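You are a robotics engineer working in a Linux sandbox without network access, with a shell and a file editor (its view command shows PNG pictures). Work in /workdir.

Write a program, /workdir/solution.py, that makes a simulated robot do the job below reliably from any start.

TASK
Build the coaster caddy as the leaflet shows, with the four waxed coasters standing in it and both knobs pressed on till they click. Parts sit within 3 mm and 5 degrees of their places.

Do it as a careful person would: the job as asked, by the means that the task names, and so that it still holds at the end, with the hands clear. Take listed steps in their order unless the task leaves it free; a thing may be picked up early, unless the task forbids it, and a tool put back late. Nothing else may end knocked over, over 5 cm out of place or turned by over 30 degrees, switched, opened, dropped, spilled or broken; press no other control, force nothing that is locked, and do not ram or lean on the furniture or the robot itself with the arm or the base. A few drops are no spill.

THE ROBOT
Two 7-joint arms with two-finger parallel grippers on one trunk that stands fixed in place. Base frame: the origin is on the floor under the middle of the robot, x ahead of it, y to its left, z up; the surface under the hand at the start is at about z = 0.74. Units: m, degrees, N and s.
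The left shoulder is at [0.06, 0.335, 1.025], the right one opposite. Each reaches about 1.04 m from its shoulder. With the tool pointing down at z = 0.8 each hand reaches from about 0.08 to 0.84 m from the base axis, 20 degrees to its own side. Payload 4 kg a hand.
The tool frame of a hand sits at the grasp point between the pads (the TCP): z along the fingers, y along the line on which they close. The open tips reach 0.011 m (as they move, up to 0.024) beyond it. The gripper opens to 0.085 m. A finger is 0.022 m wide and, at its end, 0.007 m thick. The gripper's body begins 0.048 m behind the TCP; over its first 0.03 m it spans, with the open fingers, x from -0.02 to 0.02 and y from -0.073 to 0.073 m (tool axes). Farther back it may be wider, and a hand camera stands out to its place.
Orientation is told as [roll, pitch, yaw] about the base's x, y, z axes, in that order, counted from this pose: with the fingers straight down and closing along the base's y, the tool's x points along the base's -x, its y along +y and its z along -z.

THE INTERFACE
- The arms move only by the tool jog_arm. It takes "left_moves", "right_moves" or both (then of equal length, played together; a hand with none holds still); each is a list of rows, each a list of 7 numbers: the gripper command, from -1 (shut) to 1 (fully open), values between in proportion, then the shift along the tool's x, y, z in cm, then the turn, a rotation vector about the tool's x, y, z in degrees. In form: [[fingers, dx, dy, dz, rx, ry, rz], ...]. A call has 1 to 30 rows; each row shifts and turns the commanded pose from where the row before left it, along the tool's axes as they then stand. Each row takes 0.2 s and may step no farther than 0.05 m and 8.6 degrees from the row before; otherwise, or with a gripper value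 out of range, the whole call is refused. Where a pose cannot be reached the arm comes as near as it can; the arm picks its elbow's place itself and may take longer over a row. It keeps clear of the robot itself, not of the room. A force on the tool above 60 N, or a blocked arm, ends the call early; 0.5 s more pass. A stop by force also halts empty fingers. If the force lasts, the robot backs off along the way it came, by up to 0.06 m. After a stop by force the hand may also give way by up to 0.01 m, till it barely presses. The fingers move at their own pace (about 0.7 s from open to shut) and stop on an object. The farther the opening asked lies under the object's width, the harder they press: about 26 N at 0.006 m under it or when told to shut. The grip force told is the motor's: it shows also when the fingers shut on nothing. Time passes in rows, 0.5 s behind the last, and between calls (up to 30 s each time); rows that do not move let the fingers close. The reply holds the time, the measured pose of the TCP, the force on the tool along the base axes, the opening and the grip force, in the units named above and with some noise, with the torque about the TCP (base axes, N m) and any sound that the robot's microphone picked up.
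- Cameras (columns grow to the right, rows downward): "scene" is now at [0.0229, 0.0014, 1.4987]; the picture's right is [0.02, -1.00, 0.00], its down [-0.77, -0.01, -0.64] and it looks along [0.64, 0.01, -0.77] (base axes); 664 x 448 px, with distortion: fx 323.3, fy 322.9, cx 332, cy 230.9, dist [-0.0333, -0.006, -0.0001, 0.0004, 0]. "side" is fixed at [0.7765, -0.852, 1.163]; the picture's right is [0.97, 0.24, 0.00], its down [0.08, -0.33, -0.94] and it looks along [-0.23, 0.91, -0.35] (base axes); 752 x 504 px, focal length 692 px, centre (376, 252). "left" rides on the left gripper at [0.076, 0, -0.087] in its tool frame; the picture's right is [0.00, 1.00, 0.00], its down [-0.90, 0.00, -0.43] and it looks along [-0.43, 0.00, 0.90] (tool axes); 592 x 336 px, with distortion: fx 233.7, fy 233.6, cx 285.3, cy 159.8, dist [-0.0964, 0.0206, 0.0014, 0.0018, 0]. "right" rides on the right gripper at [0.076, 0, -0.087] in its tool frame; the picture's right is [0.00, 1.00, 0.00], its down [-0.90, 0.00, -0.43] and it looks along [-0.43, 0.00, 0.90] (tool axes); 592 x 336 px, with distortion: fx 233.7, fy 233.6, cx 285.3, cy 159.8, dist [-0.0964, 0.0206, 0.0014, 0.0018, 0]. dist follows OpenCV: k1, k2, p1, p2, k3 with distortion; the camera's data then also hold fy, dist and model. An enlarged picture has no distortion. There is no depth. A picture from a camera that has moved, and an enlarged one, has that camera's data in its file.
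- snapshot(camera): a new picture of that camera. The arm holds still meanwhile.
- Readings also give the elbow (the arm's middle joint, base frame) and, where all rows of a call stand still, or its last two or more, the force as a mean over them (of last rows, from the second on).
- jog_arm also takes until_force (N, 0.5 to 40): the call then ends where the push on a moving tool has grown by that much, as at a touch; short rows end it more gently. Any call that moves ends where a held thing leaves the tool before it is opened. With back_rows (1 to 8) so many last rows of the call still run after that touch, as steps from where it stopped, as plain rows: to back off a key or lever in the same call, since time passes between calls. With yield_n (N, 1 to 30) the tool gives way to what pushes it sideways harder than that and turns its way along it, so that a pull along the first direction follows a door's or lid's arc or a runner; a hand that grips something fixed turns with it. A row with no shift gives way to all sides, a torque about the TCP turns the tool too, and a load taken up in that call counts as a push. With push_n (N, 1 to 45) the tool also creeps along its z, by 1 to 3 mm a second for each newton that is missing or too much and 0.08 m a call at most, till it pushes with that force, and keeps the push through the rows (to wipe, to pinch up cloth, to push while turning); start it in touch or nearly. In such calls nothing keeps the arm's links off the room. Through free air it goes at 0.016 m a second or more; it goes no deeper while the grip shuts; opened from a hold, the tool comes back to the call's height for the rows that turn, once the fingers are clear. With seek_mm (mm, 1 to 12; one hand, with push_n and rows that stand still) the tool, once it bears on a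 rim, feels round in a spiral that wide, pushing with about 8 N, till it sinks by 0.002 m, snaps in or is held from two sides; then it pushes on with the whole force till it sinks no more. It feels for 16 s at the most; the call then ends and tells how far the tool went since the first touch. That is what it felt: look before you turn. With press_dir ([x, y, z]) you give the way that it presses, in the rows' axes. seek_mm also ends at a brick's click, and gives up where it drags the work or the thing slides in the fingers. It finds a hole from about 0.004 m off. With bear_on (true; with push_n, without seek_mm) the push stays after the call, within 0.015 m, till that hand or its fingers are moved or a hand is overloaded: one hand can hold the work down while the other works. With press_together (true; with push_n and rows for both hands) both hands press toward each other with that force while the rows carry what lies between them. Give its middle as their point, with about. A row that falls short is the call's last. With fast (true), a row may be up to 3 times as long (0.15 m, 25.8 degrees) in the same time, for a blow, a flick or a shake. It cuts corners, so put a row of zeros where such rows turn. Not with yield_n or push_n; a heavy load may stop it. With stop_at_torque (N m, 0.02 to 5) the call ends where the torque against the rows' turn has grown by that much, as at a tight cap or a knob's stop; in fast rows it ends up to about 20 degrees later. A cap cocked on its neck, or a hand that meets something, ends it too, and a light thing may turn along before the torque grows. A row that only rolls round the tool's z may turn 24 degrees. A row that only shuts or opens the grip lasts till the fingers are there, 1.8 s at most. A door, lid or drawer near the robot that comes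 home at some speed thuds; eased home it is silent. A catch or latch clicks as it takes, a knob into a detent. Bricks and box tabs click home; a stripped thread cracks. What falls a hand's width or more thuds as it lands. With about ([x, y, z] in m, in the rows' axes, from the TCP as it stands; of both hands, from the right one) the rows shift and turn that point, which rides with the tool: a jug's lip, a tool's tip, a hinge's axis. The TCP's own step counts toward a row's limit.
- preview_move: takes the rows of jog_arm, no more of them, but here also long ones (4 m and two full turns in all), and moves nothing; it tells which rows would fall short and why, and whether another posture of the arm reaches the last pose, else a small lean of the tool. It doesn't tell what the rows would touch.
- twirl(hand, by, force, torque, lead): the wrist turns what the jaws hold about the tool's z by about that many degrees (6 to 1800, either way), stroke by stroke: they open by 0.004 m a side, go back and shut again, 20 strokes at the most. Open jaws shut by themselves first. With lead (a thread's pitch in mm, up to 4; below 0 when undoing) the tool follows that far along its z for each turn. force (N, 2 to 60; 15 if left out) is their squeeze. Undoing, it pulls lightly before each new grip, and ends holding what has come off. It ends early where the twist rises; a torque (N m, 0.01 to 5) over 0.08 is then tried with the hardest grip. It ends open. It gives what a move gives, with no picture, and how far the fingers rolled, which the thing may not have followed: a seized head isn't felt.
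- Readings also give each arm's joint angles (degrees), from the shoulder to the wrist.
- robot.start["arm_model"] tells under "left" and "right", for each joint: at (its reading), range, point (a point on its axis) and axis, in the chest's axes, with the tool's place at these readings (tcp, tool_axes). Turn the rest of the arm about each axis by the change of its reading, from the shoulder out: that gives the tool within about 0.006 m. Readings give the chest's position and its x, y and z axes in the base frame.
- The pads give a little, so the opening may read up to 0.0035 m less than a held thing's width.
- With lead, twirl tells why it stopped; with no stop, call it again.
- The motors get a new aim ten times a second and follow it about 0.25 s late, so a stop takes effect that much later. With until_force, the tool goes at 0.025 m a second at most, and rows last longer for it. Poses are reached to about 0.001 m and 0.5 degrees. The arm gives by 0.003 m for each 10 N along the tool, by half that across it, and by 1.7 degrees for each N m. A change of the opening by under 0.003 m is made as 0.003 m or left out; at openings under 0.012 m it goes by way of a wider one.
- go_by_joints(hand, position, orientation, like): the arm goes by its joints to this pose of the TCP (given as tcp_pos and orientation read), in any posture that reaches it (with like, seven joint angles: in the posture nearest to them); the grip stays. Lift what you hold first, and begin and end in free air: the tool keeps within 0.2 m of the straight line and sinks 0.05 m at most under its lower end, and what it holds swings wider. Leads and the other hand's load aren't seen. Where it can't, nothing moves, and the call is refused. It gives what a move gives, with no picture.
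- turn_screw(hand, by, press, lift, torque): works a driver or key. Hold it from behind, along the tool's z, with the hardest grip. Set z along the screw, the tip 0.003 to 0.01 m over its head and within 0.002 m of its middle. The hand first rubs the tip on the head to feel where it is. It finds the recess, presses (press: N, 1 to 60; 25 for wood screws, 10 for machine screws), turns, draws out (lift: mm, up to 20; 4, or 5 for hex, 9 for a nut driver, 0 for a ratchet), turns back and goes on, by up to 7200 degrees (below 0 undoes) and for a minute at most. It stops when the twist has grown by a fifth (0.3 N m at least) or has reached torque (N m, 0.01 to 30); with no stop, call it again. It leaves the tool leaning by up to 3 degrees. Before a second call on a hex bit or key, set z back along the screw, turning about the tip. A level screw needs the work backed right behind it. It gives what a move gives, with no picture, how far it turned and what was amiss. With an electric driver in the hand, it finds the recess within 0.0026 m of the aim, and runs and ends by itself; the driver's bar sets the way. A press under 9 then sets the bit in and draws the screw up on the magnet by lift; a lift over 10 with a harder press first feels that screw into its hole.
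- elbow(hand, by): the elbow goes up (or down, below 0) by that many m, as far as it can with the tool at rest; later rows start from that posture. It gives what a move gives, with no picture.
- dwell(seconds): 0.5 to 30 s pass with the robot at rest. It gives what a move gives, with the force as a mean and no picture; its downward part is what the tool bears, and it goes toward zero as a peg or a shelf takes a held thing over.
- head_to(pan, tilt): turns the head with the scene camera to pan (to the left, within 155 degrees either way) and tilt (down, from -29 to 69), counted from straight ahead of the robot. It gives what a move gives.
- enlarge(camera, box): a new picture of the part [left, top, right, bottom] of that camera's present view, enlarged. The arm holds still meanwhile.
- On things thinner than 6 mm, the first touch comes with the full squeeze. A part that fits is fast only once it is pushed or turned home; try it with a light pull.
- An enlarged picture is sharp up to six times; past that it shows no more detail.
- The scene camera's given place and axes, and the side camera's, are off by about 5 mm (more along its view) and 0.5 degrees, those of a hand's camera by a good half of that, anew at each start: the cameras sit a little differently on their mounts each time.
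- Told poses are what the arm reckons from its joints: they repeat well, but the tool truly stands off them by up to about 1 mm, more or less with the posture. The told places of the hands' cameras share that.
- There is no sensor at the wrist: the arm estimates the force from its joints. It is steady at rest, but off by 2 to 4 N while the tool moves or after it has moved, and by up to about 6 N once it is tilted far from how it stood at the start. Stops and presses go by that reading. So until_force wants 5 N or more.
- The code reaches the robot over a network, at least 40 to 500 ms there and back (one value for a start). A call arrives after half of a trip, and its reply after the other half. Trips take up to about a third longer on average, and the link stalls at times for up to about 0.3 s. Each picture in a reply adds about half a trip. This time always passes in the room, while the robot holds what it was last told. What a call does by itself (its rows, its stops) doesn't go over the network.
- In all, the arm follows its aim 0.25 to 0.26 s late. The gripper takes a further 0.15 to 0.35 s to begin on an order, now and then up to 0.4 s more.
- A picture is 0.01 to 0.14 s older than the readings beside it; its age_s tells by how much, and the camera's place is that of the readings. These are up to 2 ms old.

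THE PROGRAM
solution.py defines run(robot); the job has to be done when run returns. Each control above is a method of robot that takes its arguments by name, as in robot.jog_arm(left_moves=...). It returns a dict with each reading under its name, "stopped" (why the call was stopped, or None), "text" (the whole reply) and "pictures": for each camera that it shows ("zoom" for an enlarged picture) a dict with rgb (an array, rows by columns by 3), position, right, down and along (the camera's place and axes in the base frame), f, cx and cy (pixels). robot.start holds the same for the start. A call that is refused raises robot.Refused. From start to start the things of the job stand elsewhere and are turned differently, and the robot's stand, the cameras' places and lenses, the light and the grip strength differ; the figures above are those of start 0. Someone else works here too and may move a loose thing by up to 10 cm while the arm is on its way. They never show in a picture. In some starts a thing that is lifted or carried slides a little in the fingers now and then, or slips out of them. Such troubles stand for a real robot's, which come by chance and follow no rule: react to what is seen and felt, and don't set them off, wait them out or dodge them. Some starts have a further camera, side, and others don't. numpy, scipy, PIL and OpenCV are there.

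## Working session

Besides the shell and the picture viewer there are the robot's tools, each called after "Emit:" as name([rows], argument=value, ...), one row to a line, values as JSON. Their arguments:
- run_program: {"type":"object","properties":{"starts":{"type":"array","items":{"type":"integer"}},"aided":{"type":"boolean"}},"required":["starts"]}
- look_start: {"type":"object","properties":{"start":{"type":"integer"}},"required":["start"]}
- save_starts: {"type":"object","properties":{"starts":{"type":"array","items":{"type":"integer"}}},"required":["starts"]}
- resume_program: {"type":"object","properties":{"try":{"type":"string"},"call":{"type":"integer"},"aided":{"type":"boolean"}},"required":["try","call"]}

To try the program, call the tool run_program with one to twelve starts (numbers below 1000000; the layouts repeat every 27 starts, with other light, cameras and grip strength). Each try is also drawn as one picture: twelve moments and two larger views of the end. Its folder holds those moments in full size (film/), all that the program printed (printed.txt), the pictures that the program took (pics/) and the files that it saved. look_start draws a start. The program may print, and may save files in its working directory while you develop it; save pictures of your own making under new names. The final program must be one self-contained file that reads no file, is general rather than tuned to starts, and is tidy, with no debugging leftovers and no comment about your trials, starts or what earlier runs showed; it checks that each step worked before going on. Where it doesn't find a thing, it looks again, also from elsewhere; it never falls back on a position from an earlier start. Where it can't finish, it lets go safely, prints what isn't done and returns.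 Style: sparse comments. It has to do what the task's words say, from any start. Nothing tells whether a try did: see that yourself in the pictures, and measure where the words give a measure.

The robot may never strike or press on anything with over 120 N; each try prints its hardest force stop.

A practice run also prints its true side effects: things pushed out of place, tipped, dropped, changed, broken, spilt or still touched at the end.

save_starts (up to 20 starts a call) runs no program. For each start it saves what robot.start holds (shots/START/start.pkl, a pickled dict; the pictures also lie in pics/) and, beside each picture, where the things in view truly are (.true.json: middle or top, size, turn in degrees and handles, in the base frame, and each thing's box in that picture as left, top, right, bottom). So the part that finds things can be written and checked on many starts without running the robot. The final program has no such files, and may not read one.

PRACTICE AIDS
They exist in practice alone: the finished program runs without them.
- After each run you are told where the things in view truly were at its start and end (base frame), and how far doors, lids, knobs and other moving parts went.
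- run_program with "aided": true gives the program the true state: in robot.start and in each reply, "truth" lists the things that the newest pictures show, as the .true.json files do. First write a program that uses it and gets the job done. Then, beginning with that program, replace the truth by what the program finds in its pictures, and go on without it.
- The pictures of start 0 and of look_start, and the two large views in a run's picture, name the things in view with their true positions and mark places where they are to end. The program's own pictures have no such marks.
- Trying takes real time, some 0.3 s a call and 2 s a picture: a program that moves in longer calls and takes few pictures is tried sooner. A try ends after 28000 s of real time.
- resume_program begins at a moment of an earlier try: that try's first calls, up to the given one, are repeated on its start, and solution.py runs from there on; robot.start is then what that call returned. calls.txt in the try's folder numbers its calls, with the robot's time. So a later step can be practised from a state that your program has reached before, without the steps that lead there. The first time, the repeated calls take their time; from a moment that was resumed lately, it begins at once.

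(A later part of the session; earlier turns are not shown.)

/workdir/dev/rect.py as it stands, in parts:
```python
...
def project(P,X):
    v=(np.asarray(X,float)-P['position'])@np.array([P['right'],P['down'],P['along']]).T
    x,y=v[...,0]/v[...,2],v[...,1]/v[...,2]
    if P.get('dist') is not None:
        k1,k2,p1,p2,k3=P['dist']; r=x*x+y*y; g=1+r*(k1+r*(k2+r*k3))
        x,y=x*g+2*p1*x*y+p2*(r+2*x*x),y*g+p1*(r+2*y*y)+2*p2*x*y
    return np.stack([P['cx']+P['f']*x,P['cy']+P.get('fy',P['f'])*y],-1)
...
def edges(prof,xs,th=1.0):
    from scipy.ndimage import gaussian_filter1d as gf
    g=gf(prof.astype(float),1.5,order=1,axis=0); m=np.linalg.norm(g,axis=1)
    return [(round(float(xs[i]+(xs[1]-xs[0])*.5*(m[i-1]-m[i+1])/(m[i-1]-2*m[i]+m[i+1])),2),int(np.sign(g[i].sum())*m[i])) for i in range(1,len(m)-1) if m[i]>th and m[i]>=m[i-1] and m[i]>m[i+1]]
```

```bash
cd /workdir; cat > dev/p1_geom.py <<'E'
"""Builds the coaster caddy: end pieces, rails, coasters, handle bar, knobs.

Parts are found by fitting their edges to pictures. Lengths are in m and angles in
degrees; only the drawings of the kit and of the hand are in mm.
"""
from dataclasses import dataclass, field
from functools import lru_cache
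from itertools import product

import cv2
import numpy as np
from scipy.spatial import ConvexHull
from scipy.spatial.transform import Rotation

MM = 1e-3
TABLE = 0.74
DOWN = np.diag([-1.0, 1.0, -1.0, 1.0])
UP = np.array([0.0, 0.0, 1.0])


class Trouble(Exception):
    """A step didn't work."""


# ---------------------------------------------------------------- poses

def pose(p=(0, 0, 0), yaw=0.0, pitch=0.0, roll=0.0):
    T = np.eye(4)
    T[:3, :3] = Rotation.from_euler("xyz", [roll, pitch, yaw], degrees=True).as_matrix()
    T[:3, 3] = p
    return T


def twist(v):
    """The pose for a shift (m) and a rotation vector (radians)."""
    T = np.eye(4)
    T[:3, :3] = Rotation.from_rotvec(v[3:]).as_matrix()
    T[:3, 3] = v[:3]
    return T


def untwist(T):
    return np.r_[T[:3, 3], Rotation.from_matrix(T[:3, :3]).as_rotvec()]


def inverse(T):
    return np.linalg.inv(T)


def apply(T, points):
    return np.asarray(points, float) @ T[:3, :3].T + T[:3, 3]


def shifted(T, by):
    T = T.copy()
    T[:3, 3] += by
    return T


def heading(T):
    return np.degrees(np.arctan2(-T[0, 1], T[1, 1]))


def wrap(angle):
    return (angle + 180) % 360 - 180


def norm(v):
    return np.linalg.norm(v, axis=-1)


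def unit(v):
    return v / np.maximum(norm(v), 1e-12)[..., None]


def gap(A, B):
    """Distance and angle between two poses."""
    v = untwist(inverse(A) @ B)
    return norm(v[:3]), np.degrees(norm(v[3:]))


# ---------------------------------------------------------------- shapes

EDGE = np.dtype([("at", float, 3), ("along", float, 3), ("n1", float, 3), ("n2", float, 3),
                 ("bevel", float), ("smooth", bool), ("share", float)])


class Solid:
    """A convex body: its planes, and points along its edges."""

    def __init__(self, planes, wire):
        self.planes, self.wire = planes, wire
        self.centre = (wire.min(0) + wire.max(0)) / 2
        self.radius = norm(wire - self.centre).max()

    @classmethod
    def around(cls, corners):
        points = np.asarray(corners, float) * MM
        hull = ConvexHull(points)
        wire = [points[hull.vertices]]
        for a, b, _, _ in hull_edges(hull):
            wire.append(np.linspace(a, b, int(norm(b - a) / 0.006) + 2)[1:-1])
        return cls(np.unique(hull.equations.round(7), axis=0), np.vstack(wire))

    def moved(self, T):
        normals = self.planes[:, :3] @ T[:3, :3].T
        return Solid(np.c_[normals, self.planes[:, 3] - normals @ T[:3, 3]], apply(T, self.wire))

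    def distance(self, points):
        return (points @ self.planes[:, :3].T + self.planes[:, 3]).max(1)

    def hides(self, points, eye):
        near = points @ self.planes[:, :3].T + self.planes[:, 3]
        far = self.planes[:, :3] @ eye + self.planes[:, 3]
        with np.errstate(divide="ignore", invalid="ignore"):
            cross = near / (near - far)
        enter = np.where(near > 0, np.where(far < 0, cross, 2.0), 0.0).max(1)
        leave = np.where((near <= 0) & (far > 0), cross, 1.0).min(1)
        return enter < leave


def hull_edges(hull):
    for i, face in enumerate(hull.simplices):
        for k, j in enumerate(hull.neighbors[i]):
            n1, n2 = hull.equations[i, :3], hull.equations[j, :3]
            if j > i and n1 @ n2 < 0.99999:
                a, b = hull.points[np.delete(face, k)]
                yield a, b, n1, n2


def edge(a, b, n1, n2, bevel=0.0, smooth=False):
    length = norm(b - a)
    count = max(1, int(length / 0.004))
    marks = np.zeros(count, EDGE)
    marks["at"] = a + np.outer((np.arange(count) + 0.5) / count, b - a)
    marks["along"], marks["n1"], marks["n2"] = (b - a) / length, n1, n2
    marks["bevel"], marks["smooth"] = bevel * MM, smooth
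    marks["share"] = min(1.0, length / 0.004) / np.sqrt(count)
    return marks


class Shape:
    """Solids, which hide and obstruct, and marks along the edges that show in pictures."""

    def __init__(self, solids=(), marks=()):
        self.solids = list(solids)
        self.marks = np.concatenate([np.zeros(0, EDGE), *marks])

    def __add__(self, other):
        return Shape(self.solids + other.solids, [self.marks, other.marks])

    def moved(self, T):
        marks = self.marks.copy()
        marks["at"] = apply(T, marks["at"])
        for name in ("along", "n1", "n2"):
            marks[name] = marks[name] @ T[:3, :3].T
        return Shape([s.moved(T) for s in self.solids], [marks])

    def points(self):
        return np.vstack([s.wire for s in self.solids])


def lift_outline(outline, level, axis):
    return np.insert(np.asarray(outline, float), axis, level, axis=1)


def slab(outline, lo, hi, axis=2):
    corners = np.vstack([lift_outline(outline, lo, axis), lift_outline(outline, hi, axis)])
    return Shape([Solid.around(corners)])


def rims(outline, lo, hi, axis=2, bevel=0.6, hole=False):
    """The edges of an anticlockwise outline drawn out from lo to hi, or the mouth of a hole."""
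    flat = np.asarray(outline, float)
    run = unit(np.roll(flat, -1, 0) - flat)
    out = lift_outline(run[:, ::-1] * [1, -1], 0, axis) * (-1 if hole else 1)
    low, high = (lift_outline(flat, level, axis) * MM for level in (lo, hi))
    cap, marks = np.eye(3)[axis], []
    for i in range(len(flat)):
        marks.append(edge(high[i], high[(i + 1) % len(flat)], cap, out[i], bevel))
        if hole:
            continue
        marks.append(edge(low[i], low[(i + 1) % len(flat)], -cap, out[i], bevel))
        if run[i - 1, 0] * run[i, 1] > run[i - 1, 1] * run[i, 0]:
            marks.append(edge(low[i], high[i], out[i - 1], out[i], smooth=out[i - 1] @ out[i] > 0.8))
    return Shape(marks=marks)


def prism(outline, lo, hi, axis=2, bevel=0.6):
    return slab(outline, lo, hi, axis) + rims(outline, lo, hi, axis, bevel)


def rectangle(x0, x1, y0, y1):
    return [(x0, y0), (x1, y0), (x1, y1), (x0, y1)]


def circle(radius, x=0.0, sides=16):
    turn = np.arange(sides) * 2 * np.pi / sides
    return np.c_[x + radius * np.cos(turn), radius * np.sin(turn)]


def rounded(half_x, half_y, radius):
    return [(sx * (half_x - radius) + radius * np.cos(a), sy * (half_y - radius) + radius * np.sin(a))
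            for k, (sx, sy) in enumerate([(1, 1), (-1, 1), (-1, -1), (1, -1)])
            for a in np.radians(90 * k + np.array([0, 30, 60, 90]))]


def mirrored(half):
    return half + [(-x, z) for x, z in reversed(half)]


def lathe(profile):
    corners = np.vstack([lift_outline(circle(r), z, 2) for r, z in profile])
    marks = [edge(*e, smooth=True) for e in hull_edges(ConvexHull(corners * MM))]
    return Shape([Solid.around(corners)], marks)


def total(shapes):
    return sum(shapes, Shape())


def clearance(one, other, limit=0.03):
    """The least distance between two shapes, told only up to the limit."""
    if not one.solids or not other.solids:
        return limit
    centres = [np.array([s.centre for s in shape.solids]) for shape in (one, other)]
    radii = [np.array([s.radius for s in shape.solids]) for shape in (one, other)]
    bound = norm(centres[0][:, None] - centres[1]) - radii[0][:, None] - radii[1]
    for i, j in zip(*np.nonzero(bound < limit)):
        a, b = one.solids[i], other.solids[j]
        if b.distance(a.centre[None])[0] - a.radius < limit:
            limit = min(limit, a.distance(b.wire).min(), b.distance(a.wire).min())
    return limit


# ---------------------------------------------------------------- the kit
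# Each part has x along its length, y through its gripped width and z up.

def draw_base():
    pockets = [rectangle(x - 8, x + 8, -48.1, 48.1) for x in (-39, -13, 13, 39)]
    pockets += [rectangle(x - 6.4, x + 6.4, -25.4, 25.4) for x in (-66, 66)]
    return prism(rounded(86, 68, 5), -20, 0) + total(rims(p, 0, 0, bevel=1.1, hole=True) for p in pockets)


def draw_end():
    side = [(25, -13.5), (25, 0), (67, 0), (67, 36), (60.5, 36), (60.5, 24), (49.5, 24), (49.5, 36),
            (43.5, 42), (15, 112), (15, 132)]
    pieces = [rectangle(-25, 25, -13.5, 0), rectangle(-67, 67, 0, 24), rectangle(60.5, 67, 24, 36),
              rectangle(-67, -60.5, 24, 36), mirrored(side[6:9]), mirrored(side[8:10]), mirrored(side[9:])]
    peg = lathe([(4.5, 132), (4.5, 153), (3.5, 154)])
    return total(slab(p, -6, 6, 1) for p in pieces) + rims(mirrored(side), -6, 6, 1) + peg


def draw_rail():
    side = [(59.5, 0), (59.5, 8), (72.5, 8), (72.5, 0), (84, 0), (84, 22)]
    return slab(rectangle(-84, 84, 0, 22), -5, 5, 1) + rims(mirrored(side), -5, 5, 1)


def draw_coaster():
    wood = prism(rectangle(-47.5, 47.5, 0, 95), -7.5, 4.5, 1, 0.8)
    cork = prism(rectangle(-46.5, 46.5, 1, 94), 4.5, 7.5, 1, 0.0)
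    shape = wood + cork
    return Shape(shape.solids, [shape.marks[abs(shape.marks["at"][:, 1] - 0.0045) > 1e-6]])


def draw_bar():
    holes = [rims(circle(5, x, 12), 12, 12, bevel=0.8, hole=True) for x in (-66, 66)]
    return prism(rounded(82, 13, 8), 0, 12) + total(holes)


SHAPES = {"base": draw_base(), "end piece": draw_end(), "rail": draw_rail(), "coaster": draw_coaster(),
          "handle bar": draw_bar(), "knob": lathe([(10, 0), (10, 16), (8, 20), (4, 22)]),
          "rack": prism(rounded(57, 89, 5), -20, 0), "stand": prism(rounded(57, 51, 5), -20, 0)}


@lru_cache(maxsize=None)
def draw_hand(opening):
    """The gripper, its camera and the wrist in the tool frame, at an opening in whole mm."""
    y = opening / 2
    z = np.sqrt(57 ** 2 - (y - 5) ** 2) - 57
    pivot = np.array([57 + opening * 0.12, -66 - opening * 0.2])
    outlines = [(11, rectangle(y, y + 6.5, z - 13.5, z + 24)),
                (7.5, [(y, z - 20), (y + 13, z - 20), (y + 13, z + 12), (y + 11, z + 17.5), (y, z + 17.5)]),
                (13.5, [(y + 1, z - 17), (y + 15, z - 16), (y + 31, z - 22), (y + 28, z - 33), (y + 1, z - 30)]),
                (19.5, [(y + 1, z - 24), (y + 13, z - 24), (19, -84), (7, -84)]),
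                (17, [(y + 20, z - 30), (y + 31, z - 24), pivot + (7, 0), pivot + (0, -7), (35, -82), (33, -60)])]
    parts = [slab(np.array(o, float) * [side, 1], -half, half, 0) for side in (1, -1) for half, o in outlines]
    camera = [(65, -93), (87, -83), (98, -106), (77, -116)]
    parts += [slab(mirrored([(19, -49), (42, -80), (38, -102)]), -17, 17, 0),
              slab(circle(39, sides=8), -160, -100), slab(circle(48, sides=8), -330, -160),
              slab(rectangle(-55, -30, -14, 14), -121, -83), slab(rectangle(20, 82, -46, 46), -185, -150),
              slab(camera, -14, 14, 1), slab([(38, -120), (75, -103), (77, -112), (38, -129)], -6, 6, 1)]
    return total(parts)


def hand_shape(opening):
    return draw_hand(int(round(opening / MM)))
E
cat > dev/p2_vision.py <<'E'


# ---------------------------------------------------------------- pictures

class Picture:
    def __init__(self, data):
        self.data = data
        self.told = np.eye(4)
        axes = np.array([data["right"], data["down"], data["along"]]).T
        self.told[:3, :3] = Rotation.from_matrix(axes).as_matrix()
        self.told[:3, 3] = data["position"]
        self.T = self.told
        self.hand = Shape()
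        self.focal = np.array([data["f"], data.get("fy") or data["f"]])
        self.middle = np.array([data["cx"], data["cy"]]) - 0.5
        self.lens = np.zeros(5) if data.get("dist") is None else np.asarray(data["dist"], float)
        rgb = np.asarray(data["rgb"], np.float32)
        self.size = np.array(rgb.shape[1::-1])
        self.log = np.log(cv2.GaussianBlur(rgb, (0, 0), 0.7) + 8)
        r, g, b = cv2.split(self.log)
        self.tones = cv2.merge([g, 2.0 * (r - g), g - b])

    @property
    def eye(self):
        return self.T[:3, 3]

    def project(self, points):
        v = (points - self.eye) @ self.T[:3, :3]
        depth = np.maximum(v[..., 2], 1e-3)
        x, y = v[..., 0] / depth, v[..., 1] / depth
        k1, k2, p1, p2, k3 = self.lens
        r = np.minimum(x * x + y * y, 2.5)
        gain = 1 + r * (k1 + r * (k2 + r * k3))
        bent = [x * gain + 2 * p1 * x * y + p2 * (r + 2 * x * x), y * gain + p1 * (r + 2 * y * y) + 2 * p2 * x * y]
        return np.stack(bent, -1) * self.focal + self.middle

    def onto(self, pixels, height):
        """Where the rays through these pixels meet a level plane."""
        bent = ((np.asarray(pixels, float) - self.middle) / self.focal).reshape(-1, 1, 2)
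        flat = cv2.undistortPoints(bent, np.eye(3), self.lens).reshape(-1, 2)
        rays = np.c_[flat, np.ones(len(flat))] @ self.T[:3, :3].T
        return self.eye + rays * ((height - self.eye[2]) / np.minimum(rays[:, 2:], -1e-3))

    def inside(self, pixels, margin=3):
        return ((pixels >= margin) & (pixels <= self.size - 1 - margin)).all(-1)

    def pixel_size(self, point):
        return (point - self.eye) @ self.T[:3, 2] / self.focal[0]

    def hidden(self, points, screens):
        hidden = np.zeros(len(points), bool)
        for solid in self.hand.solids + screens.solids:
            hidden |= solid.hides(points, self.eye)
        return hidden

    def visible(self, shape, screens):
        """The marks of a placed shape that this camera sees, moved onto their bevels."""
        m = shape.marks
        view = self.eye - m["at"]
        f1, f2 = (m["n1"] * view).sum(1), (m["n2"] * view).sum(1)
        outline = f1 * f2 < 0
        keep = outline | ((f1 > 0) & (f2 > 0) & ~m["smooth"])
        keep &= self.inside(self.project(m["at"])) & (abs((unit(view) * m["along"]).sum(1)) < 0.97)
        m, f1, f2, outline = m[keep], f1[keep], f2[keep], outline[keep]
        blocked = self.hidden(m["at"] + (m["n1"] + m["n2"]) * 0.0004, screens + shape)
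        back = np.where(outline, np.where((f1 > 0) == (f1 + f2 > 0), 1.0, 0.0), 0.5)[:, None]
        m["at"] -= m["bevel"][:, None] * (back * m["n1"] + (1 - back) * m["n2"])
        return m[~blocked]

    def normals(self, marks):
        """The marks' pixels, and the directions along and across their edges there."""
        pixels = self.project(marks["at"])
        along = (self.project(marks["at"] + marks["along"] * MM) - pixels)
        return pixels, along, unit(along)[:, ::-1] * [1, -1]

    def edges_near(self, marks, reach):
        """Offsets (pixels) and strengths of the tone changes across each mark."""
        pixels, along, across = self.normals(marks)
        offsets = np.arange(-reach - 1.5, reach + 1.6, 0.5)
        line = pixels[:, None] + offsets[:, None] * across[:, None]
        tones = sum(sample(self.tones, line + k * along[:, None]) for k in (-1.0, -0.5, 0.0, 0.5, 1.0)) / 5
        slope = norm(tones[:, 2:] - tones[:, :-2])
        left, mid, right = slope[:, :-2], slope[:, 1:-1], slope[:, 2:]
        peak = (mid > left) & (mid >= right)
        exact = offsets[2:-2] + 0.25 * (left - right) / np.minimum(left - 2 * mid + right, -1e-9)
        return across, np.where(peak, exact, 0.0), np.where(peak, mid, 0.0)

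    def edge_map(self, blur):
        """How clearly an edge of each of eight directions runs near each pixel."""
        gx, gy = (cv2.Sobel(self.tones, cv2.CV_32F, *d, scale=0.125) for d in ((1, 0), (0, 1)))
        xx, xy, yy = (gx * gx).sum(2), (gx * gy).sum(2), (gy * gy).sum(2)
        energy = xx + yy + 1e-9
        clear = energy / (energy + 0.035 ** 2)
        size = 2 * int(round(blur / 2)) + 1
        disc = cv2.getStructuringElement(cv2.MORPH_ELLIPSE, (size, size))
        layers = []
        for a in np.arange(8) * np.pi / 8:
            match = (xx * np.cos(a) ** 2 + 2 * xy * np.cos(a) * np.sin(a) + yy * np.sin(a) ** 2) / energy
            layers.append(cv2.GaussianBlur(cv2.dilate((clear * match ** 4).astype(np.float32), disc), (0, 0), blur / 2))
        return np.array(layers)


def sample(image, pixels):
    pixels = pixels.astype(np.float32)
    return cv2.remap(image, pixels[..., 0], pixels[..., 1], cv2.INTER_LINEAR, borderMode=cv2.BORDER_REPLICATE)


# ---------------------------------------------------------------- fitting

def spread(x, y, z, roll, pitch, yaw):
    """Standard deviations of a pose along its own axes, from mm and degrees."""
    return np.maximum(np.r_[np.array([x, y, z]) * MM, np.radians([roll, pitch, yaw])], 1e-6)


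@dataclass
class Guess:
    """A shape at a pose that a fit may change by about its spread."""
    shape: Shape
    T: np.ndarray
    spread: np.ndarray
    change: np.ndarray = field(default_factory=lambda: np.zeros(6))
    error: np.ndarray = None
    support: float = 0.0
    seen: int = 0

    def placed(self):
        return self.shape.moved(self.T)

    def step(self, by):
        self.T = self.T @ twist(by)
        self.change = self.change + by


def levers(T, points, slopes):
    """Pixel offsets per twist of the frame T, for points that ride with it."""
    return np.c_[slopes @ T[:3, :3], np.cross(points - T[:3, 3], slopes) @ T[:3, :3]]


def fit(pictures, guesses, screens=Shape(), reach=0.004, mount=None):
    """Moves the guesses till their edges lie on the pictures' edges.

    With a mount (a guess of the camera's pose on its hand) that is fitted too, and
    each picture may be a little off its told place.
    """
    slack = [Guess(Shape(), np.eye(4), spread(0.3, 0.3, 0.3, 0.03, 0.03, 0.03)) for _ in pictures] if mount else []
    unknowns = guesses + ([mount] if mount else []) + slack
    prior = np.concatenate([u.spread for u in unknowns]) ** -2.0
    for window in [reach * 0.55 ** k for k in range(9) if reach * 0.55 ** k > 0.001] + [0.001, 0.0008]:
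        rows, offsets, weights, noises, hits = [], [], [], [], [[] for _ in guesses]
        placed = [g.placed() for g in guesses]
        for k, picture in enumerate(pictures):
            if mount:
                picture.T = picture.told @ mount.T @ slack[k].T
            for i, guess in enumerate(guesses):
                marks = picture.visible(placed[i], total(placed[:i] + placed[i + 1:]) + screens)
                if not len(marks):
                    continue
                size = picture.pixel_size(marks["at"])
                width = np.maximum(window / size, 1.2)
                across, found, strength = picture.edges_near(marks, min(np.ceil(2 * np.median(width)), 40))
                merit = np.sqrt(strength) * np.exp(-0.5 * (found / width[:, None]) ** 2)
                best = np.arange(len(marks)), merit.argmax(1)
                found, strength = found[best], strength[best]
                here = picture.project(marks["at"])
                slopes = np.stack([((picture.project(marks["at"] + d) - here) * across).sum(1) / 1e-4
                                   for d in np.eye(3) * 1e-4], 1)
                J = np.zeros((len(marks), len(prior)))
                J[:, 6 * i:6 * i + 6] = levers(guess.T, marks["at"], slopes)
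                if mount:
                    for n in (len(guesses), len(guesses) + 1 + k):
                        J[:, 6 * n:6 * n + 6] = -levers(picture.T, marks["at"], slopes)
                noise = np.hypot(0.25, 0.00025 / size)
                clear = strength ** 2 / (strength ** 2 + 0.03 ** 2)
                rows.append(J), offsets.append(found), weights.append(clear * marks["share"] / noise ** 2)
                noises.append(np.maximum(noise, width / 3))
                hits[i].append((strength > 0.02) & (abs(found) < 2.5 * noise))
        for guess, hit in zip(guesses, hits):
            hit = np.concatenate(hit) if hit else np.zeros(0)
            guess.seen, guess.support = len(hit), hit.sum() / max(len(hit), 1)
        if not rows:
            break
        J, found, weight, noise = (np.concatenate(a) for a in (rows, offsets, weights, noises))
        change, move = np.concatenate([u.change for u in unknowns]), np.zeros(len(prior))
        for soft in (3.0, 2.0, 1.5, 1.5):
            w = weight / (1 + ((found - J @ move) / (soft * noise)) ** 2) ** 2
            information = J.T @ (J * w[:, None]) + np.diag(prior)
            move = np.linalg.solve(information, J.T @ (w * found) - prior * change)
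        errors = np.sqrt(np.diag(np.linalg.inv(information)))
        for n, unknown in enumerate(unknowns):
            unknown.step(move[6 * n:6 * n + 6])
            unknown.error = errors[6 * n:6 * n + 6]
    if mount:
        for picture in pictures:
            picture.T = picture.told @ mount.T
    return slack


def search(picture, shape, T, span, turn, screens=Shape(), step=0.002):
    """The level shift (up to span) and turn of a pose that best lays the shape on edges."""
    layers = picture.edge_map(max(1.5, step / picture.pixel_size(T[:3, 3])))
    line = np.arange(-int(span / step), int(span / step) + 1) * step
    shifts = np.array([(x, y, 0.0) for x in line for y in line if np.hypot(x, y) <= span])
    angle = np.degrees(1.5 * step / max(norm(shape.marks["at"][:, :2]).max(), step))
    best = (0.0, T)
    for yaw in np.arange(-int(turn / angle), int(turn / angle) + 1) * angle:
        turned = T @ pose(yaw=yaw)
        marks = picture.visible(shape.moved(turned), screens)
        if len(marks) < 6:
            continue
        marks = marks[::1 + len(marks) // 160]
        across = picture.normals(marks)[2]
        layer = np.round(np.arctan2(across[:, 1], across[:, 0]) * 8 / np.pi).astype(int) % 8
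        pixels = picture.project(marks["at"] + shifts[:, None]).round().astype(int)
        x, y = np.clip(pixels, 0, picture.size - 1).transpose(2, 0, 1)
        scores = (layers[layer, y, x] * picture.inside(pixels)) @ marks["share"] / marks["share"].sum()
        if scores.max() > best[0]:
            best = (scores.max(), shifted(turned, shifts[scores.argmax()]))
    return best
E
cat > dev/lib.py <<'E'
import os,sys,pickle,json,time,glob
_d=os.path.dirname(os.path.abspath(__file__))
for _f in sorted(glob.glob(_d+'/p[0-9]_*.py')): exec(compile(open(_f).read(),_f,'exec'))
np.set_printoptions(precision=2,suppress=True,linewidth=200)
def draw(pic,shapes,screens=None,k=2,cols=((0,255,255),(255,0,255),(255,255,0))):
    im=cv2.resize(np.ascontiguousarray(pic.data['rgb']),None,fx=k,fy=k,interpolation=cv2.INTER_CUBIC)
    for i,s in enumerate(shapes):
        m=pic.visible(s,total(shapes[:i]+shapes[i+1:])+(screens or Shape()))
        if len(m):
            for u in pic.project(m['at']): cv2.circle(im,tuple(int(round(v*16)) for v in (u+.5)*k-.5),14,cols[i%len(cols)],-1,cv2.LINE_AA,4)
    return im
def save(name,ims,cols=2):
    h=max(i.shape[0] for i in ims); w=max(i.shape[1] for i in ims)
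    W=np.zeros((h*((len(ims)+cols-1)//cols),w*cols,3),np.uint8)
    for n,i in enumerate(ims): W[(n//cols)*h:(n//cols)*h+i.shape[0],(n%cols)*w:(n%cols)*w+i.shape[1]]=i
    cv2.imwrite(name,W[...,::-1])
def tcp(r,h):
    ro,pi,ya=r[h+'_orientation']; return pose(r[h+'_tcp_pos'],ya,pi,ro)@DOWN
def show(v): return np.r_[v[:3]*1000,np.degrees(v[3:])]
E
cat > tmp/m.py <<'E'
exec(open('dev/lib.py').read().replace('os.path.abspath(__file__)','"/workdir/dev/x"'))
L=pickle.load(open('runs/005_start1/log.pkl','rb'))
N=np.eye(4); N[:3,:3]=Rotation.from_matrix(np.array([[0,1,0],[-.9028,0,-.43],[-.43,0,.9028]]).T).as_matrix(); N[:3,3]=[.076,0,-.087]
for mode in ('cam','tcp'):
    pics=[]
    for l in L:
        p=Picture(l[2]); T=tcp(l[3],'right'); p.hand=hand_shape(.085).moved(T)
        if mode=='tcp':
            p.told=p.told.copy(); p.told[:3,3]=(T@N)[:3,3]; p.T=p.told
        pics.append(p)
    t=time.time()
    sc,T=search(pics[0],SHAPES['base'],pose([.487,-.069,.76],92),.025,10); print(sc,T[:3,3]*1000,heading(T),time.time()-t)
    g=Guess(SHAPES['base'],T,spread(10,10,1,0,0,5)); mount=Guess(Shape(),np.eye(4),spread(3,3,3,.3,.3,.3))
    sl=fit(pics,[g],reach=.006,mount=mount)
    print(mode,g.T[:3,3]*1000,heading(g.T),g.support,show(mount.change),show(mount.error),time.time()-t)
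    for p in pics:
        h=Guess(SHAPES['base'],g.T,spread(5,5,5,0,0,2)); fit([p],[h],reach=.002); print(p.focal[0],(h.T[:3,3]-g.T[:3,3])*1000,round(heading(h.T)-heading(g.T),2),round(h.support,2),h.seen)
save('tmp/a.png',[draw(p,[g.placed()]) for p in pics[4:6]],1)
E
python3 tmp/m.py
```

```text
0.9000866195223615 [475. -77. 760.] 96.79369806858982 0.17940688133239746
cam [477.8  -77.69 758.93] 97.4363353839361 0.9745500562429696 [-0.31  6.17 -0.3   0.75 -0.05 -0.02] [0.46 0.42 0.64 0.06 0.11 0.25] 0.7793123722076416
233.7 [-0.25  0.21  0.05] 0.02 0.97 483
461.9 [ 0.07 -0.05 -0.19] -0.05 0.99 483
233.7 [ 0.16 -0.05 -0.15] 0.04 0.97 438
409.2 [ 0.19 -0.01  0.03] 0.05 0.94 438
233.7 [-0.06  0.01 -0.11] -0.03 0.99 438
461.9 [-0.    0.02 -0.06] 0.01 0.98 430
233.7 [-0.07 -0.14  0.01] -0.0 0.97 438
461.9 [-0.   -0.14  0.16] 0.08 0.99 432
233.7 [0.08 0.26 0.11] 0.01 0.97 438
461.9 [0.12 0.2  0.33] -0.02 0.98 433
233.7 [-0.02 -0.18  0.23] -0.08 0.98 438
233.7 [ 0.02 -0.06 -0.01] 0.06 0.96 483
233.7 [-0.23  0.01 -0.03] 0.03 0.99 438
461.9 [-0.1   0.03 -0.24] -0.01 0.97 426
233.7 [ 0.17 -0.08 -0.26] -0.03 0.96 438
461.9 [ 0.    0.02 -0.1 ] -0.02 0.99 438
0.8972659903623293 [475. -77. 760.] 96.79369806858982 0.16201353073120117
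tcp [477.13 -77.92 758.66] 97.42293904248278 0.9776434195725534 [-0.17  5.67 -0.12  0.72 -0.08 -0.02] [0.47 0.42 0.64 0.06 0.12 0.25] 0.719550371170044
233.7 [ 0.01  0.26 -0.01] 0.02 0.97 483
461.9 [ 0.31  0.19 -0.21] -0.05 0.99 483
233.7 [ 0.18 -0.23  0.21] 0.05 0.97 438
409.2 [ 0.3  -0.08  0.61] 0.04 0.94 438
233.7 [-0.01 -0.12  0.02] -0.03 0.99 438
461.9 [ 0.24 -0.1   0.  ] 0.0 0.98 430
233.7 [-0.05 -0.09 -0.12] 0.0 0.97 438
461.9 [ 0.01 -0.18  0.04] 0.07 0.99 432
233.7 [-0.09  0.19 -0.12] 0.01 0.97 438
461.9 [-0.13  0.14  0.21] -0.02 0.98 433
233.7 [-0.24  0.02  0.01] -0.08 0.97 438
233.7 [-0.36 -0.24 -0.13] 0.06 0.96 483
233.7 [-0.15  0.05  0.12] 0.01 0.99 438
461.9 [ 0.    0.17 -0.1 ] -0.02 0.97 426
233.7 [-0.01 -0.04 -0.39] -0.03 0.97 438
461.9 [-0.14  0.16 -0.31] 0.01 0.99 438
```

View /workdir/tmp/a.png

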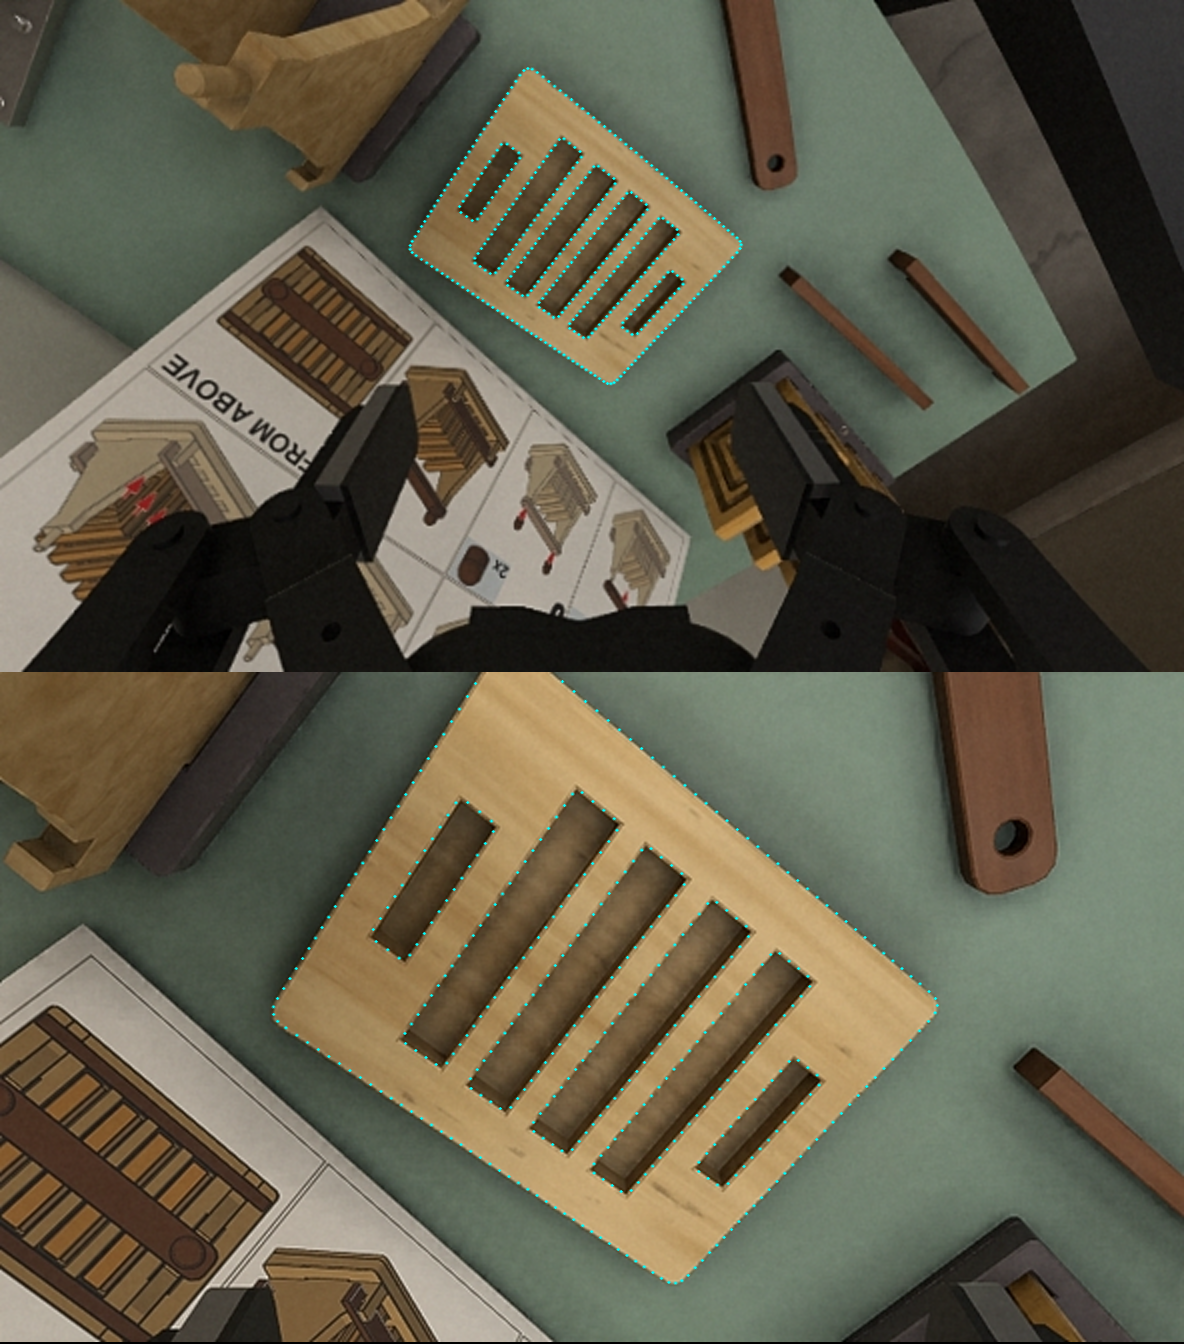

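```bash
cd /workdir; cat > dev/h.py <<'E'
exec(open('/workdir/dev/lib.py').read().replace('os.path.abspath(__file__)','"/workdir/dev/x"'))
E
cat > tmp/m.py <<'E'
exec(open('dev/h.py').read())
L=pickle.load(open('runs/007_start1/log.pkl','rb'))
L6=pickle.load(open('runs/006_start1/log.pkl','rb'))
M=twist(np.r_[np.array([-0.31,6.17,-0.3])*MM,np.radians([0.75,-0.05,-0.02])])
ims=[]
for l,obj in ((L[13],None),(L6[8],'end piece')):
  for mm in (np.eye(4),M):
    p=Picture(l[2]); T=tcp(l[3],'right'); p.T=p.told@mm
    w=l[3]['right_gripper_width']*1000; y=w/2; z=np.sqrt(57**2-(y-5)**2)-57
    pads=total(prism(np.array(rectangle(y,y+6.5,z-13.5,z+24) if s>0 else rectangle(-y-6.5,-y,z-13.5,z+24)),-11,11,0,0) for s in(1,-1)).moved(T)
    sh=[pads]+([SHAPES[obj].moved(pose([.485,-.223,.76])),SHAPES['base'].moved(pose([.4778,-.0777,.759],97.4))] if obj else [SHAPES['knob'].moved(pose([.383,-.26,.74]))])
    im=draw(p,sh,k=3 if obj else 2)
    ims.append(im[100:900,450:1300] if obj else im[:,170:1020])
save('tmp/a.png',ims,2)
E
python3 tmp/m.py
```

```text
(no output)
```

View /workdir/tmp/a.png

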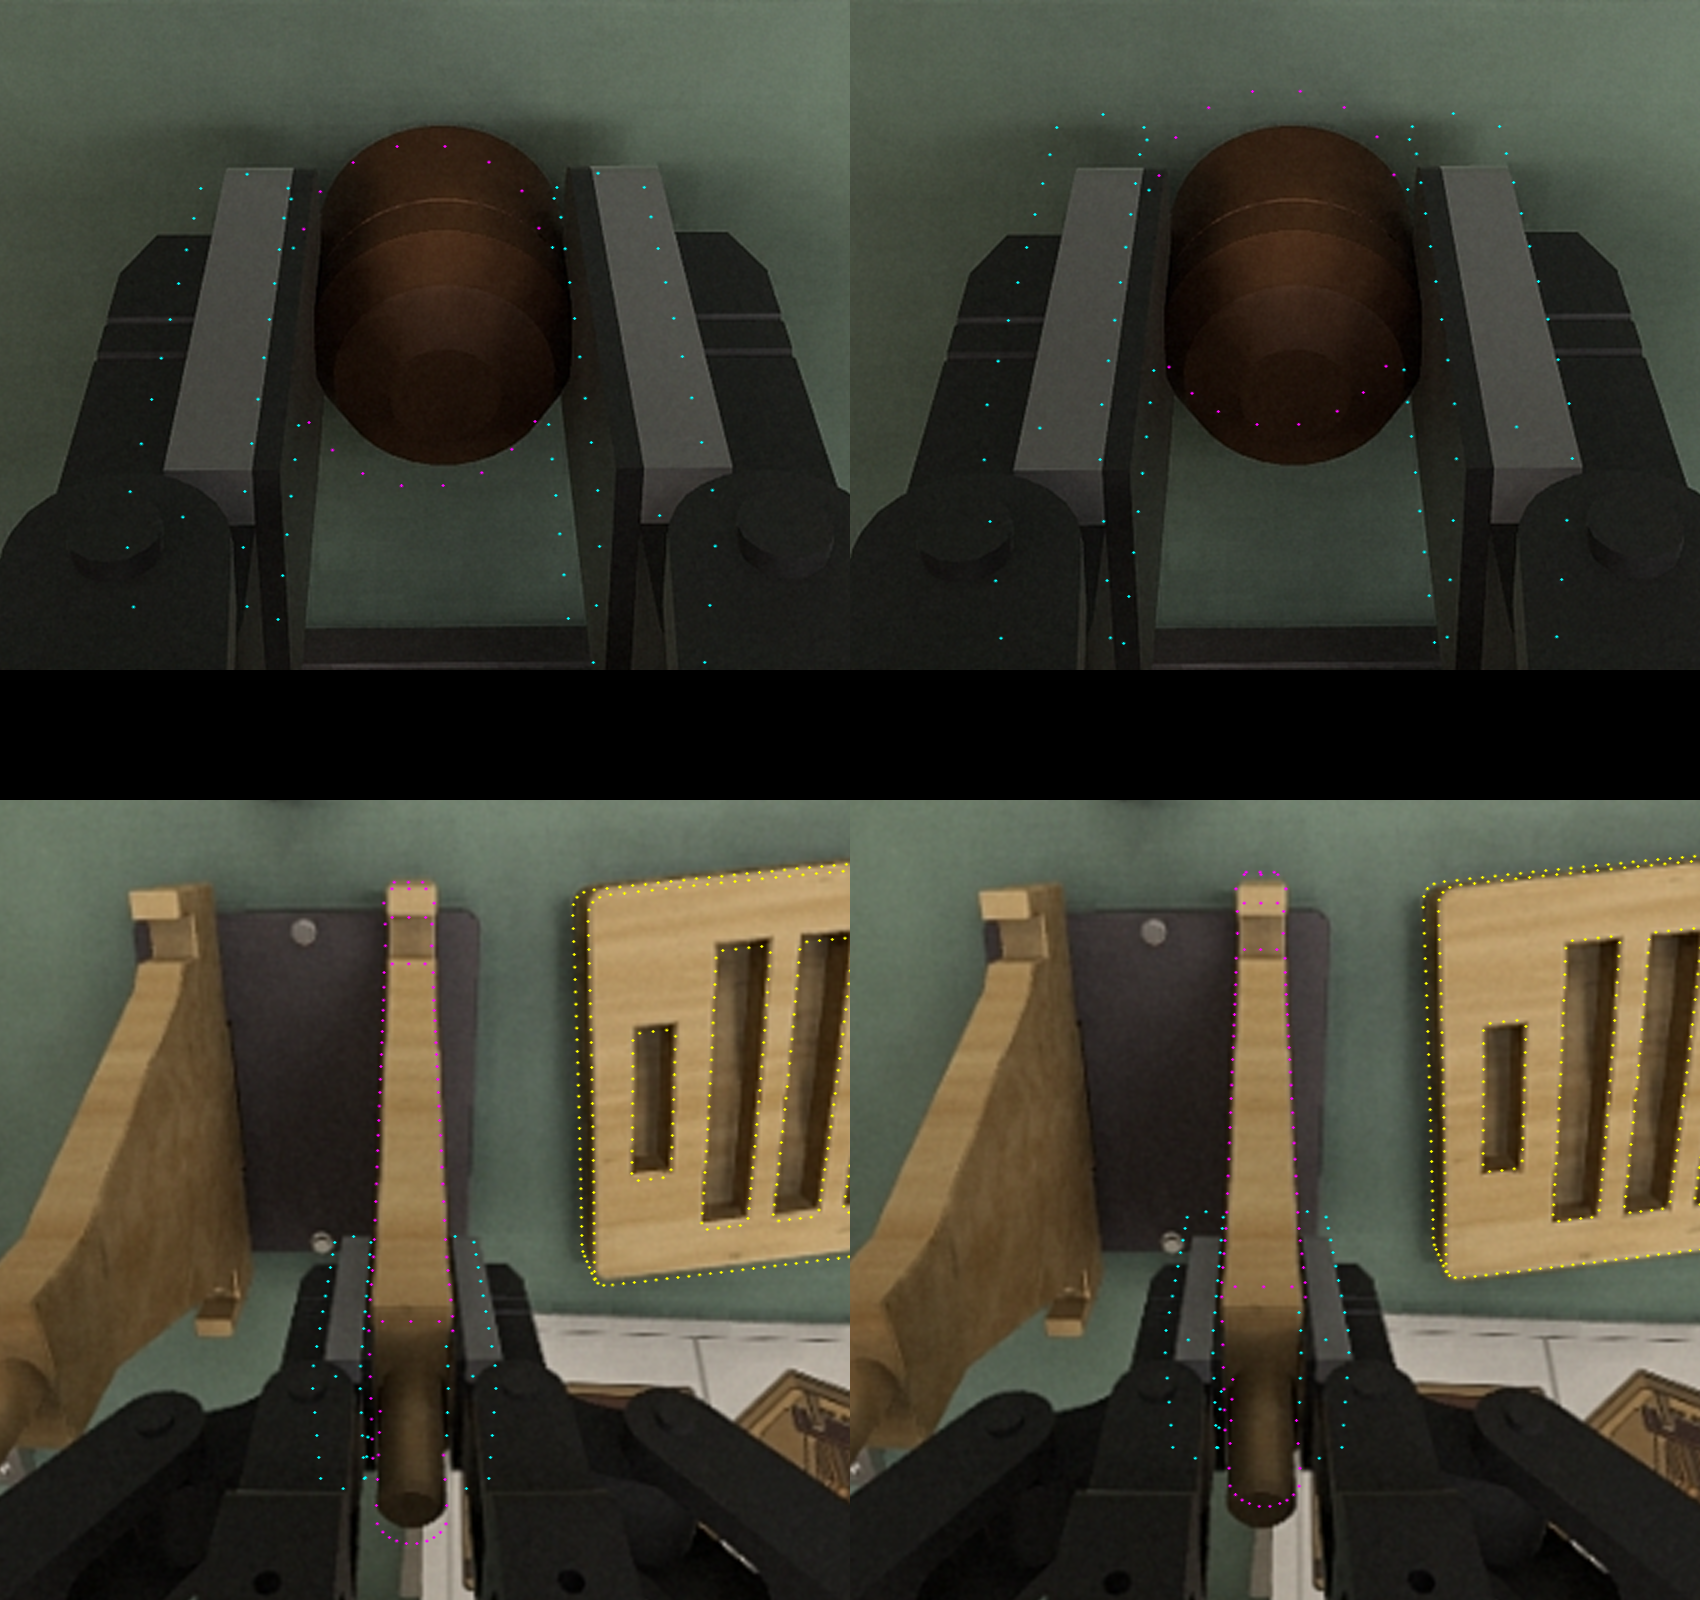

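```bash
cd /workdir; cat > tmp/m.py <<'E'
exec(open('dev/h.py').read())
L=pickle.load(open('runs/005_start1/log.pkl','rb'))+[l for l in pickle.load(open('runs/006_start1/log.pkl','rb')) if l[0] in('base','pre','held')]
B=pose([.4772,-.0788,.76],97.3)
for l in L:
    p=Picture(l[2]); T=tcp(l[3],'right'); p.hand=hand_shape(l[3]['right_gripper_width']).moved(T)
    sc,T0=search(p,SHAPES['base'],B,.008,1,step=.001)
    h=Guess(SHAPES['base'],T0,spread(10,10,10,3,3,3)); fit([p],[h],reach=.003)
    C=B@inverse(h.T)@p.told
    print(p.focal[0],l[3]['right_orientation'],show(untwist(inverse(p.told)@C)),show(h.error)[3:],round(h.support,2))
E
python3 tmp/m.py
```

```text
233.7 [-0.2, 0.0, 0.0] [-1.03  6.75 -1.36  0.84 -0.18  0.1 ] [0.28 0.24 0.08] 0.97
461.9 [-0.2, 0.0, 0.0] [-3.18  7.17 -1.69  0.94  0.24  0.22] [0.24 0.2  0.06] 0.98
233.7 [0.5, 15.3, 0.2] [-1.29  2.66 -2.04  0.16 -0.09  0.14] [0.38 0.25 0.08] 0.97
409.2 [0.5, 15.3, 0.2] [-1.09  1.83 -2.05  0.01 -0.14  0.11] [0.34 0.21 0.07] 0.97
233.7 [-0.4, 0.0, 44.8] [ 2.97  5.14 -1.91  0.65 -0.73 -0.19] [0.28 0.24 0.07] 0.95
461.9 [-0.4, 0.0, 44.8] [ 2.36  5.16 -1.89  0.68 -0.61 -0.11] [0.23 0.19 0.07] 0.96
233.7 [0.0, 0.0, 83.8] [ 0.47  7.55 -1.7   1.08 -0.14  0.08] [0.33 0.24 0.09] 0.96
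461.9 [0.0, 0.0, 83.8] [ 2.53  8.17 -1.72  1.2  -0.48  0.1 ] [0.25 0.2  0.07] 0.98
233.7 [-0.4, 0.1, 84.1] [ 0.66  6.72 -1.79  1.01 -0.16  0.1 ] [0.33 0.24 0.09] 0.97
461.9 [-0.4, 0.1, 84.1] [ 0.74  7.58 -1.58  1.17 -0.15  0.13] [0.27 0.2  0.08] 0.99
233.7 [-0.3, 0.1, 84.1] [-0.13  7.77 -1.47  1.13 -0.02  0.06] [0.33 0.24 0.08] 0.96
233.7 [0.0, -0.1, 0.1] [-1.32  7.18 -1.51  0.95 -0.09  0.18] [0.28 0.24 0.08] 0.97
233.7 [0.0, -0.1, -45.0] [-2.14  6.25 -1.11  0.59  0.06  0.19] [0.31 0.24 0.08] 0.99
461.9 [0.0, -0.1, -45.0] [-3.94  6.5  -1.31  0.64  0.36  0.31] [0.23 0.19 0.07] 0.97
233.7 [0.0, 0.0, -90.1] [-1.88  6.66 -1.02  0.57  0.07  0.14] [0.33 0.23 0.08] 0.97
461.9 [0.0, 0.0, -90.1] [ 1.22  6.49 -0.81  0.54 -0.42  0.05] [0.25 0.18 0.07] 0.98
549.8 [-0.1, 17.0, 6.9] [-0.74  3.87 -1.2   0.47 -0.23  0.08] [0.28 0.18 0.06] 0.93
1433.7 [-0.1, 17.0, 6.9] [ 9.29  1.63 -6.09 -0.23 -2.21 -0.93] [2.02 1.25 0.36] 0.95
1536.9 [-0.1, 17.0, 6.9] [-13.99   3.44  -5.97   0.36   2.64  -0.22] [2.14 1.34 0.35] 0.97
233.7 [0.0, -0.3, 0.2] [ 0.74  3.45 -4.45  0.12 -0.66 -0.21] [0.15 0.13 0.08] 0.91
233.7 [0.0, -0.3, 0.2] [ 0.77  3.03 -4.18  0.07 -0.61 -0.16] [0.15 0.13 0.08] 0.9
233.7 [0.0, 0.0, 32.1] [-4.28 -0.25 -3.59 -0.27  0.44  0.22] [0.28 0.27 0.1 ] 0.95
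```

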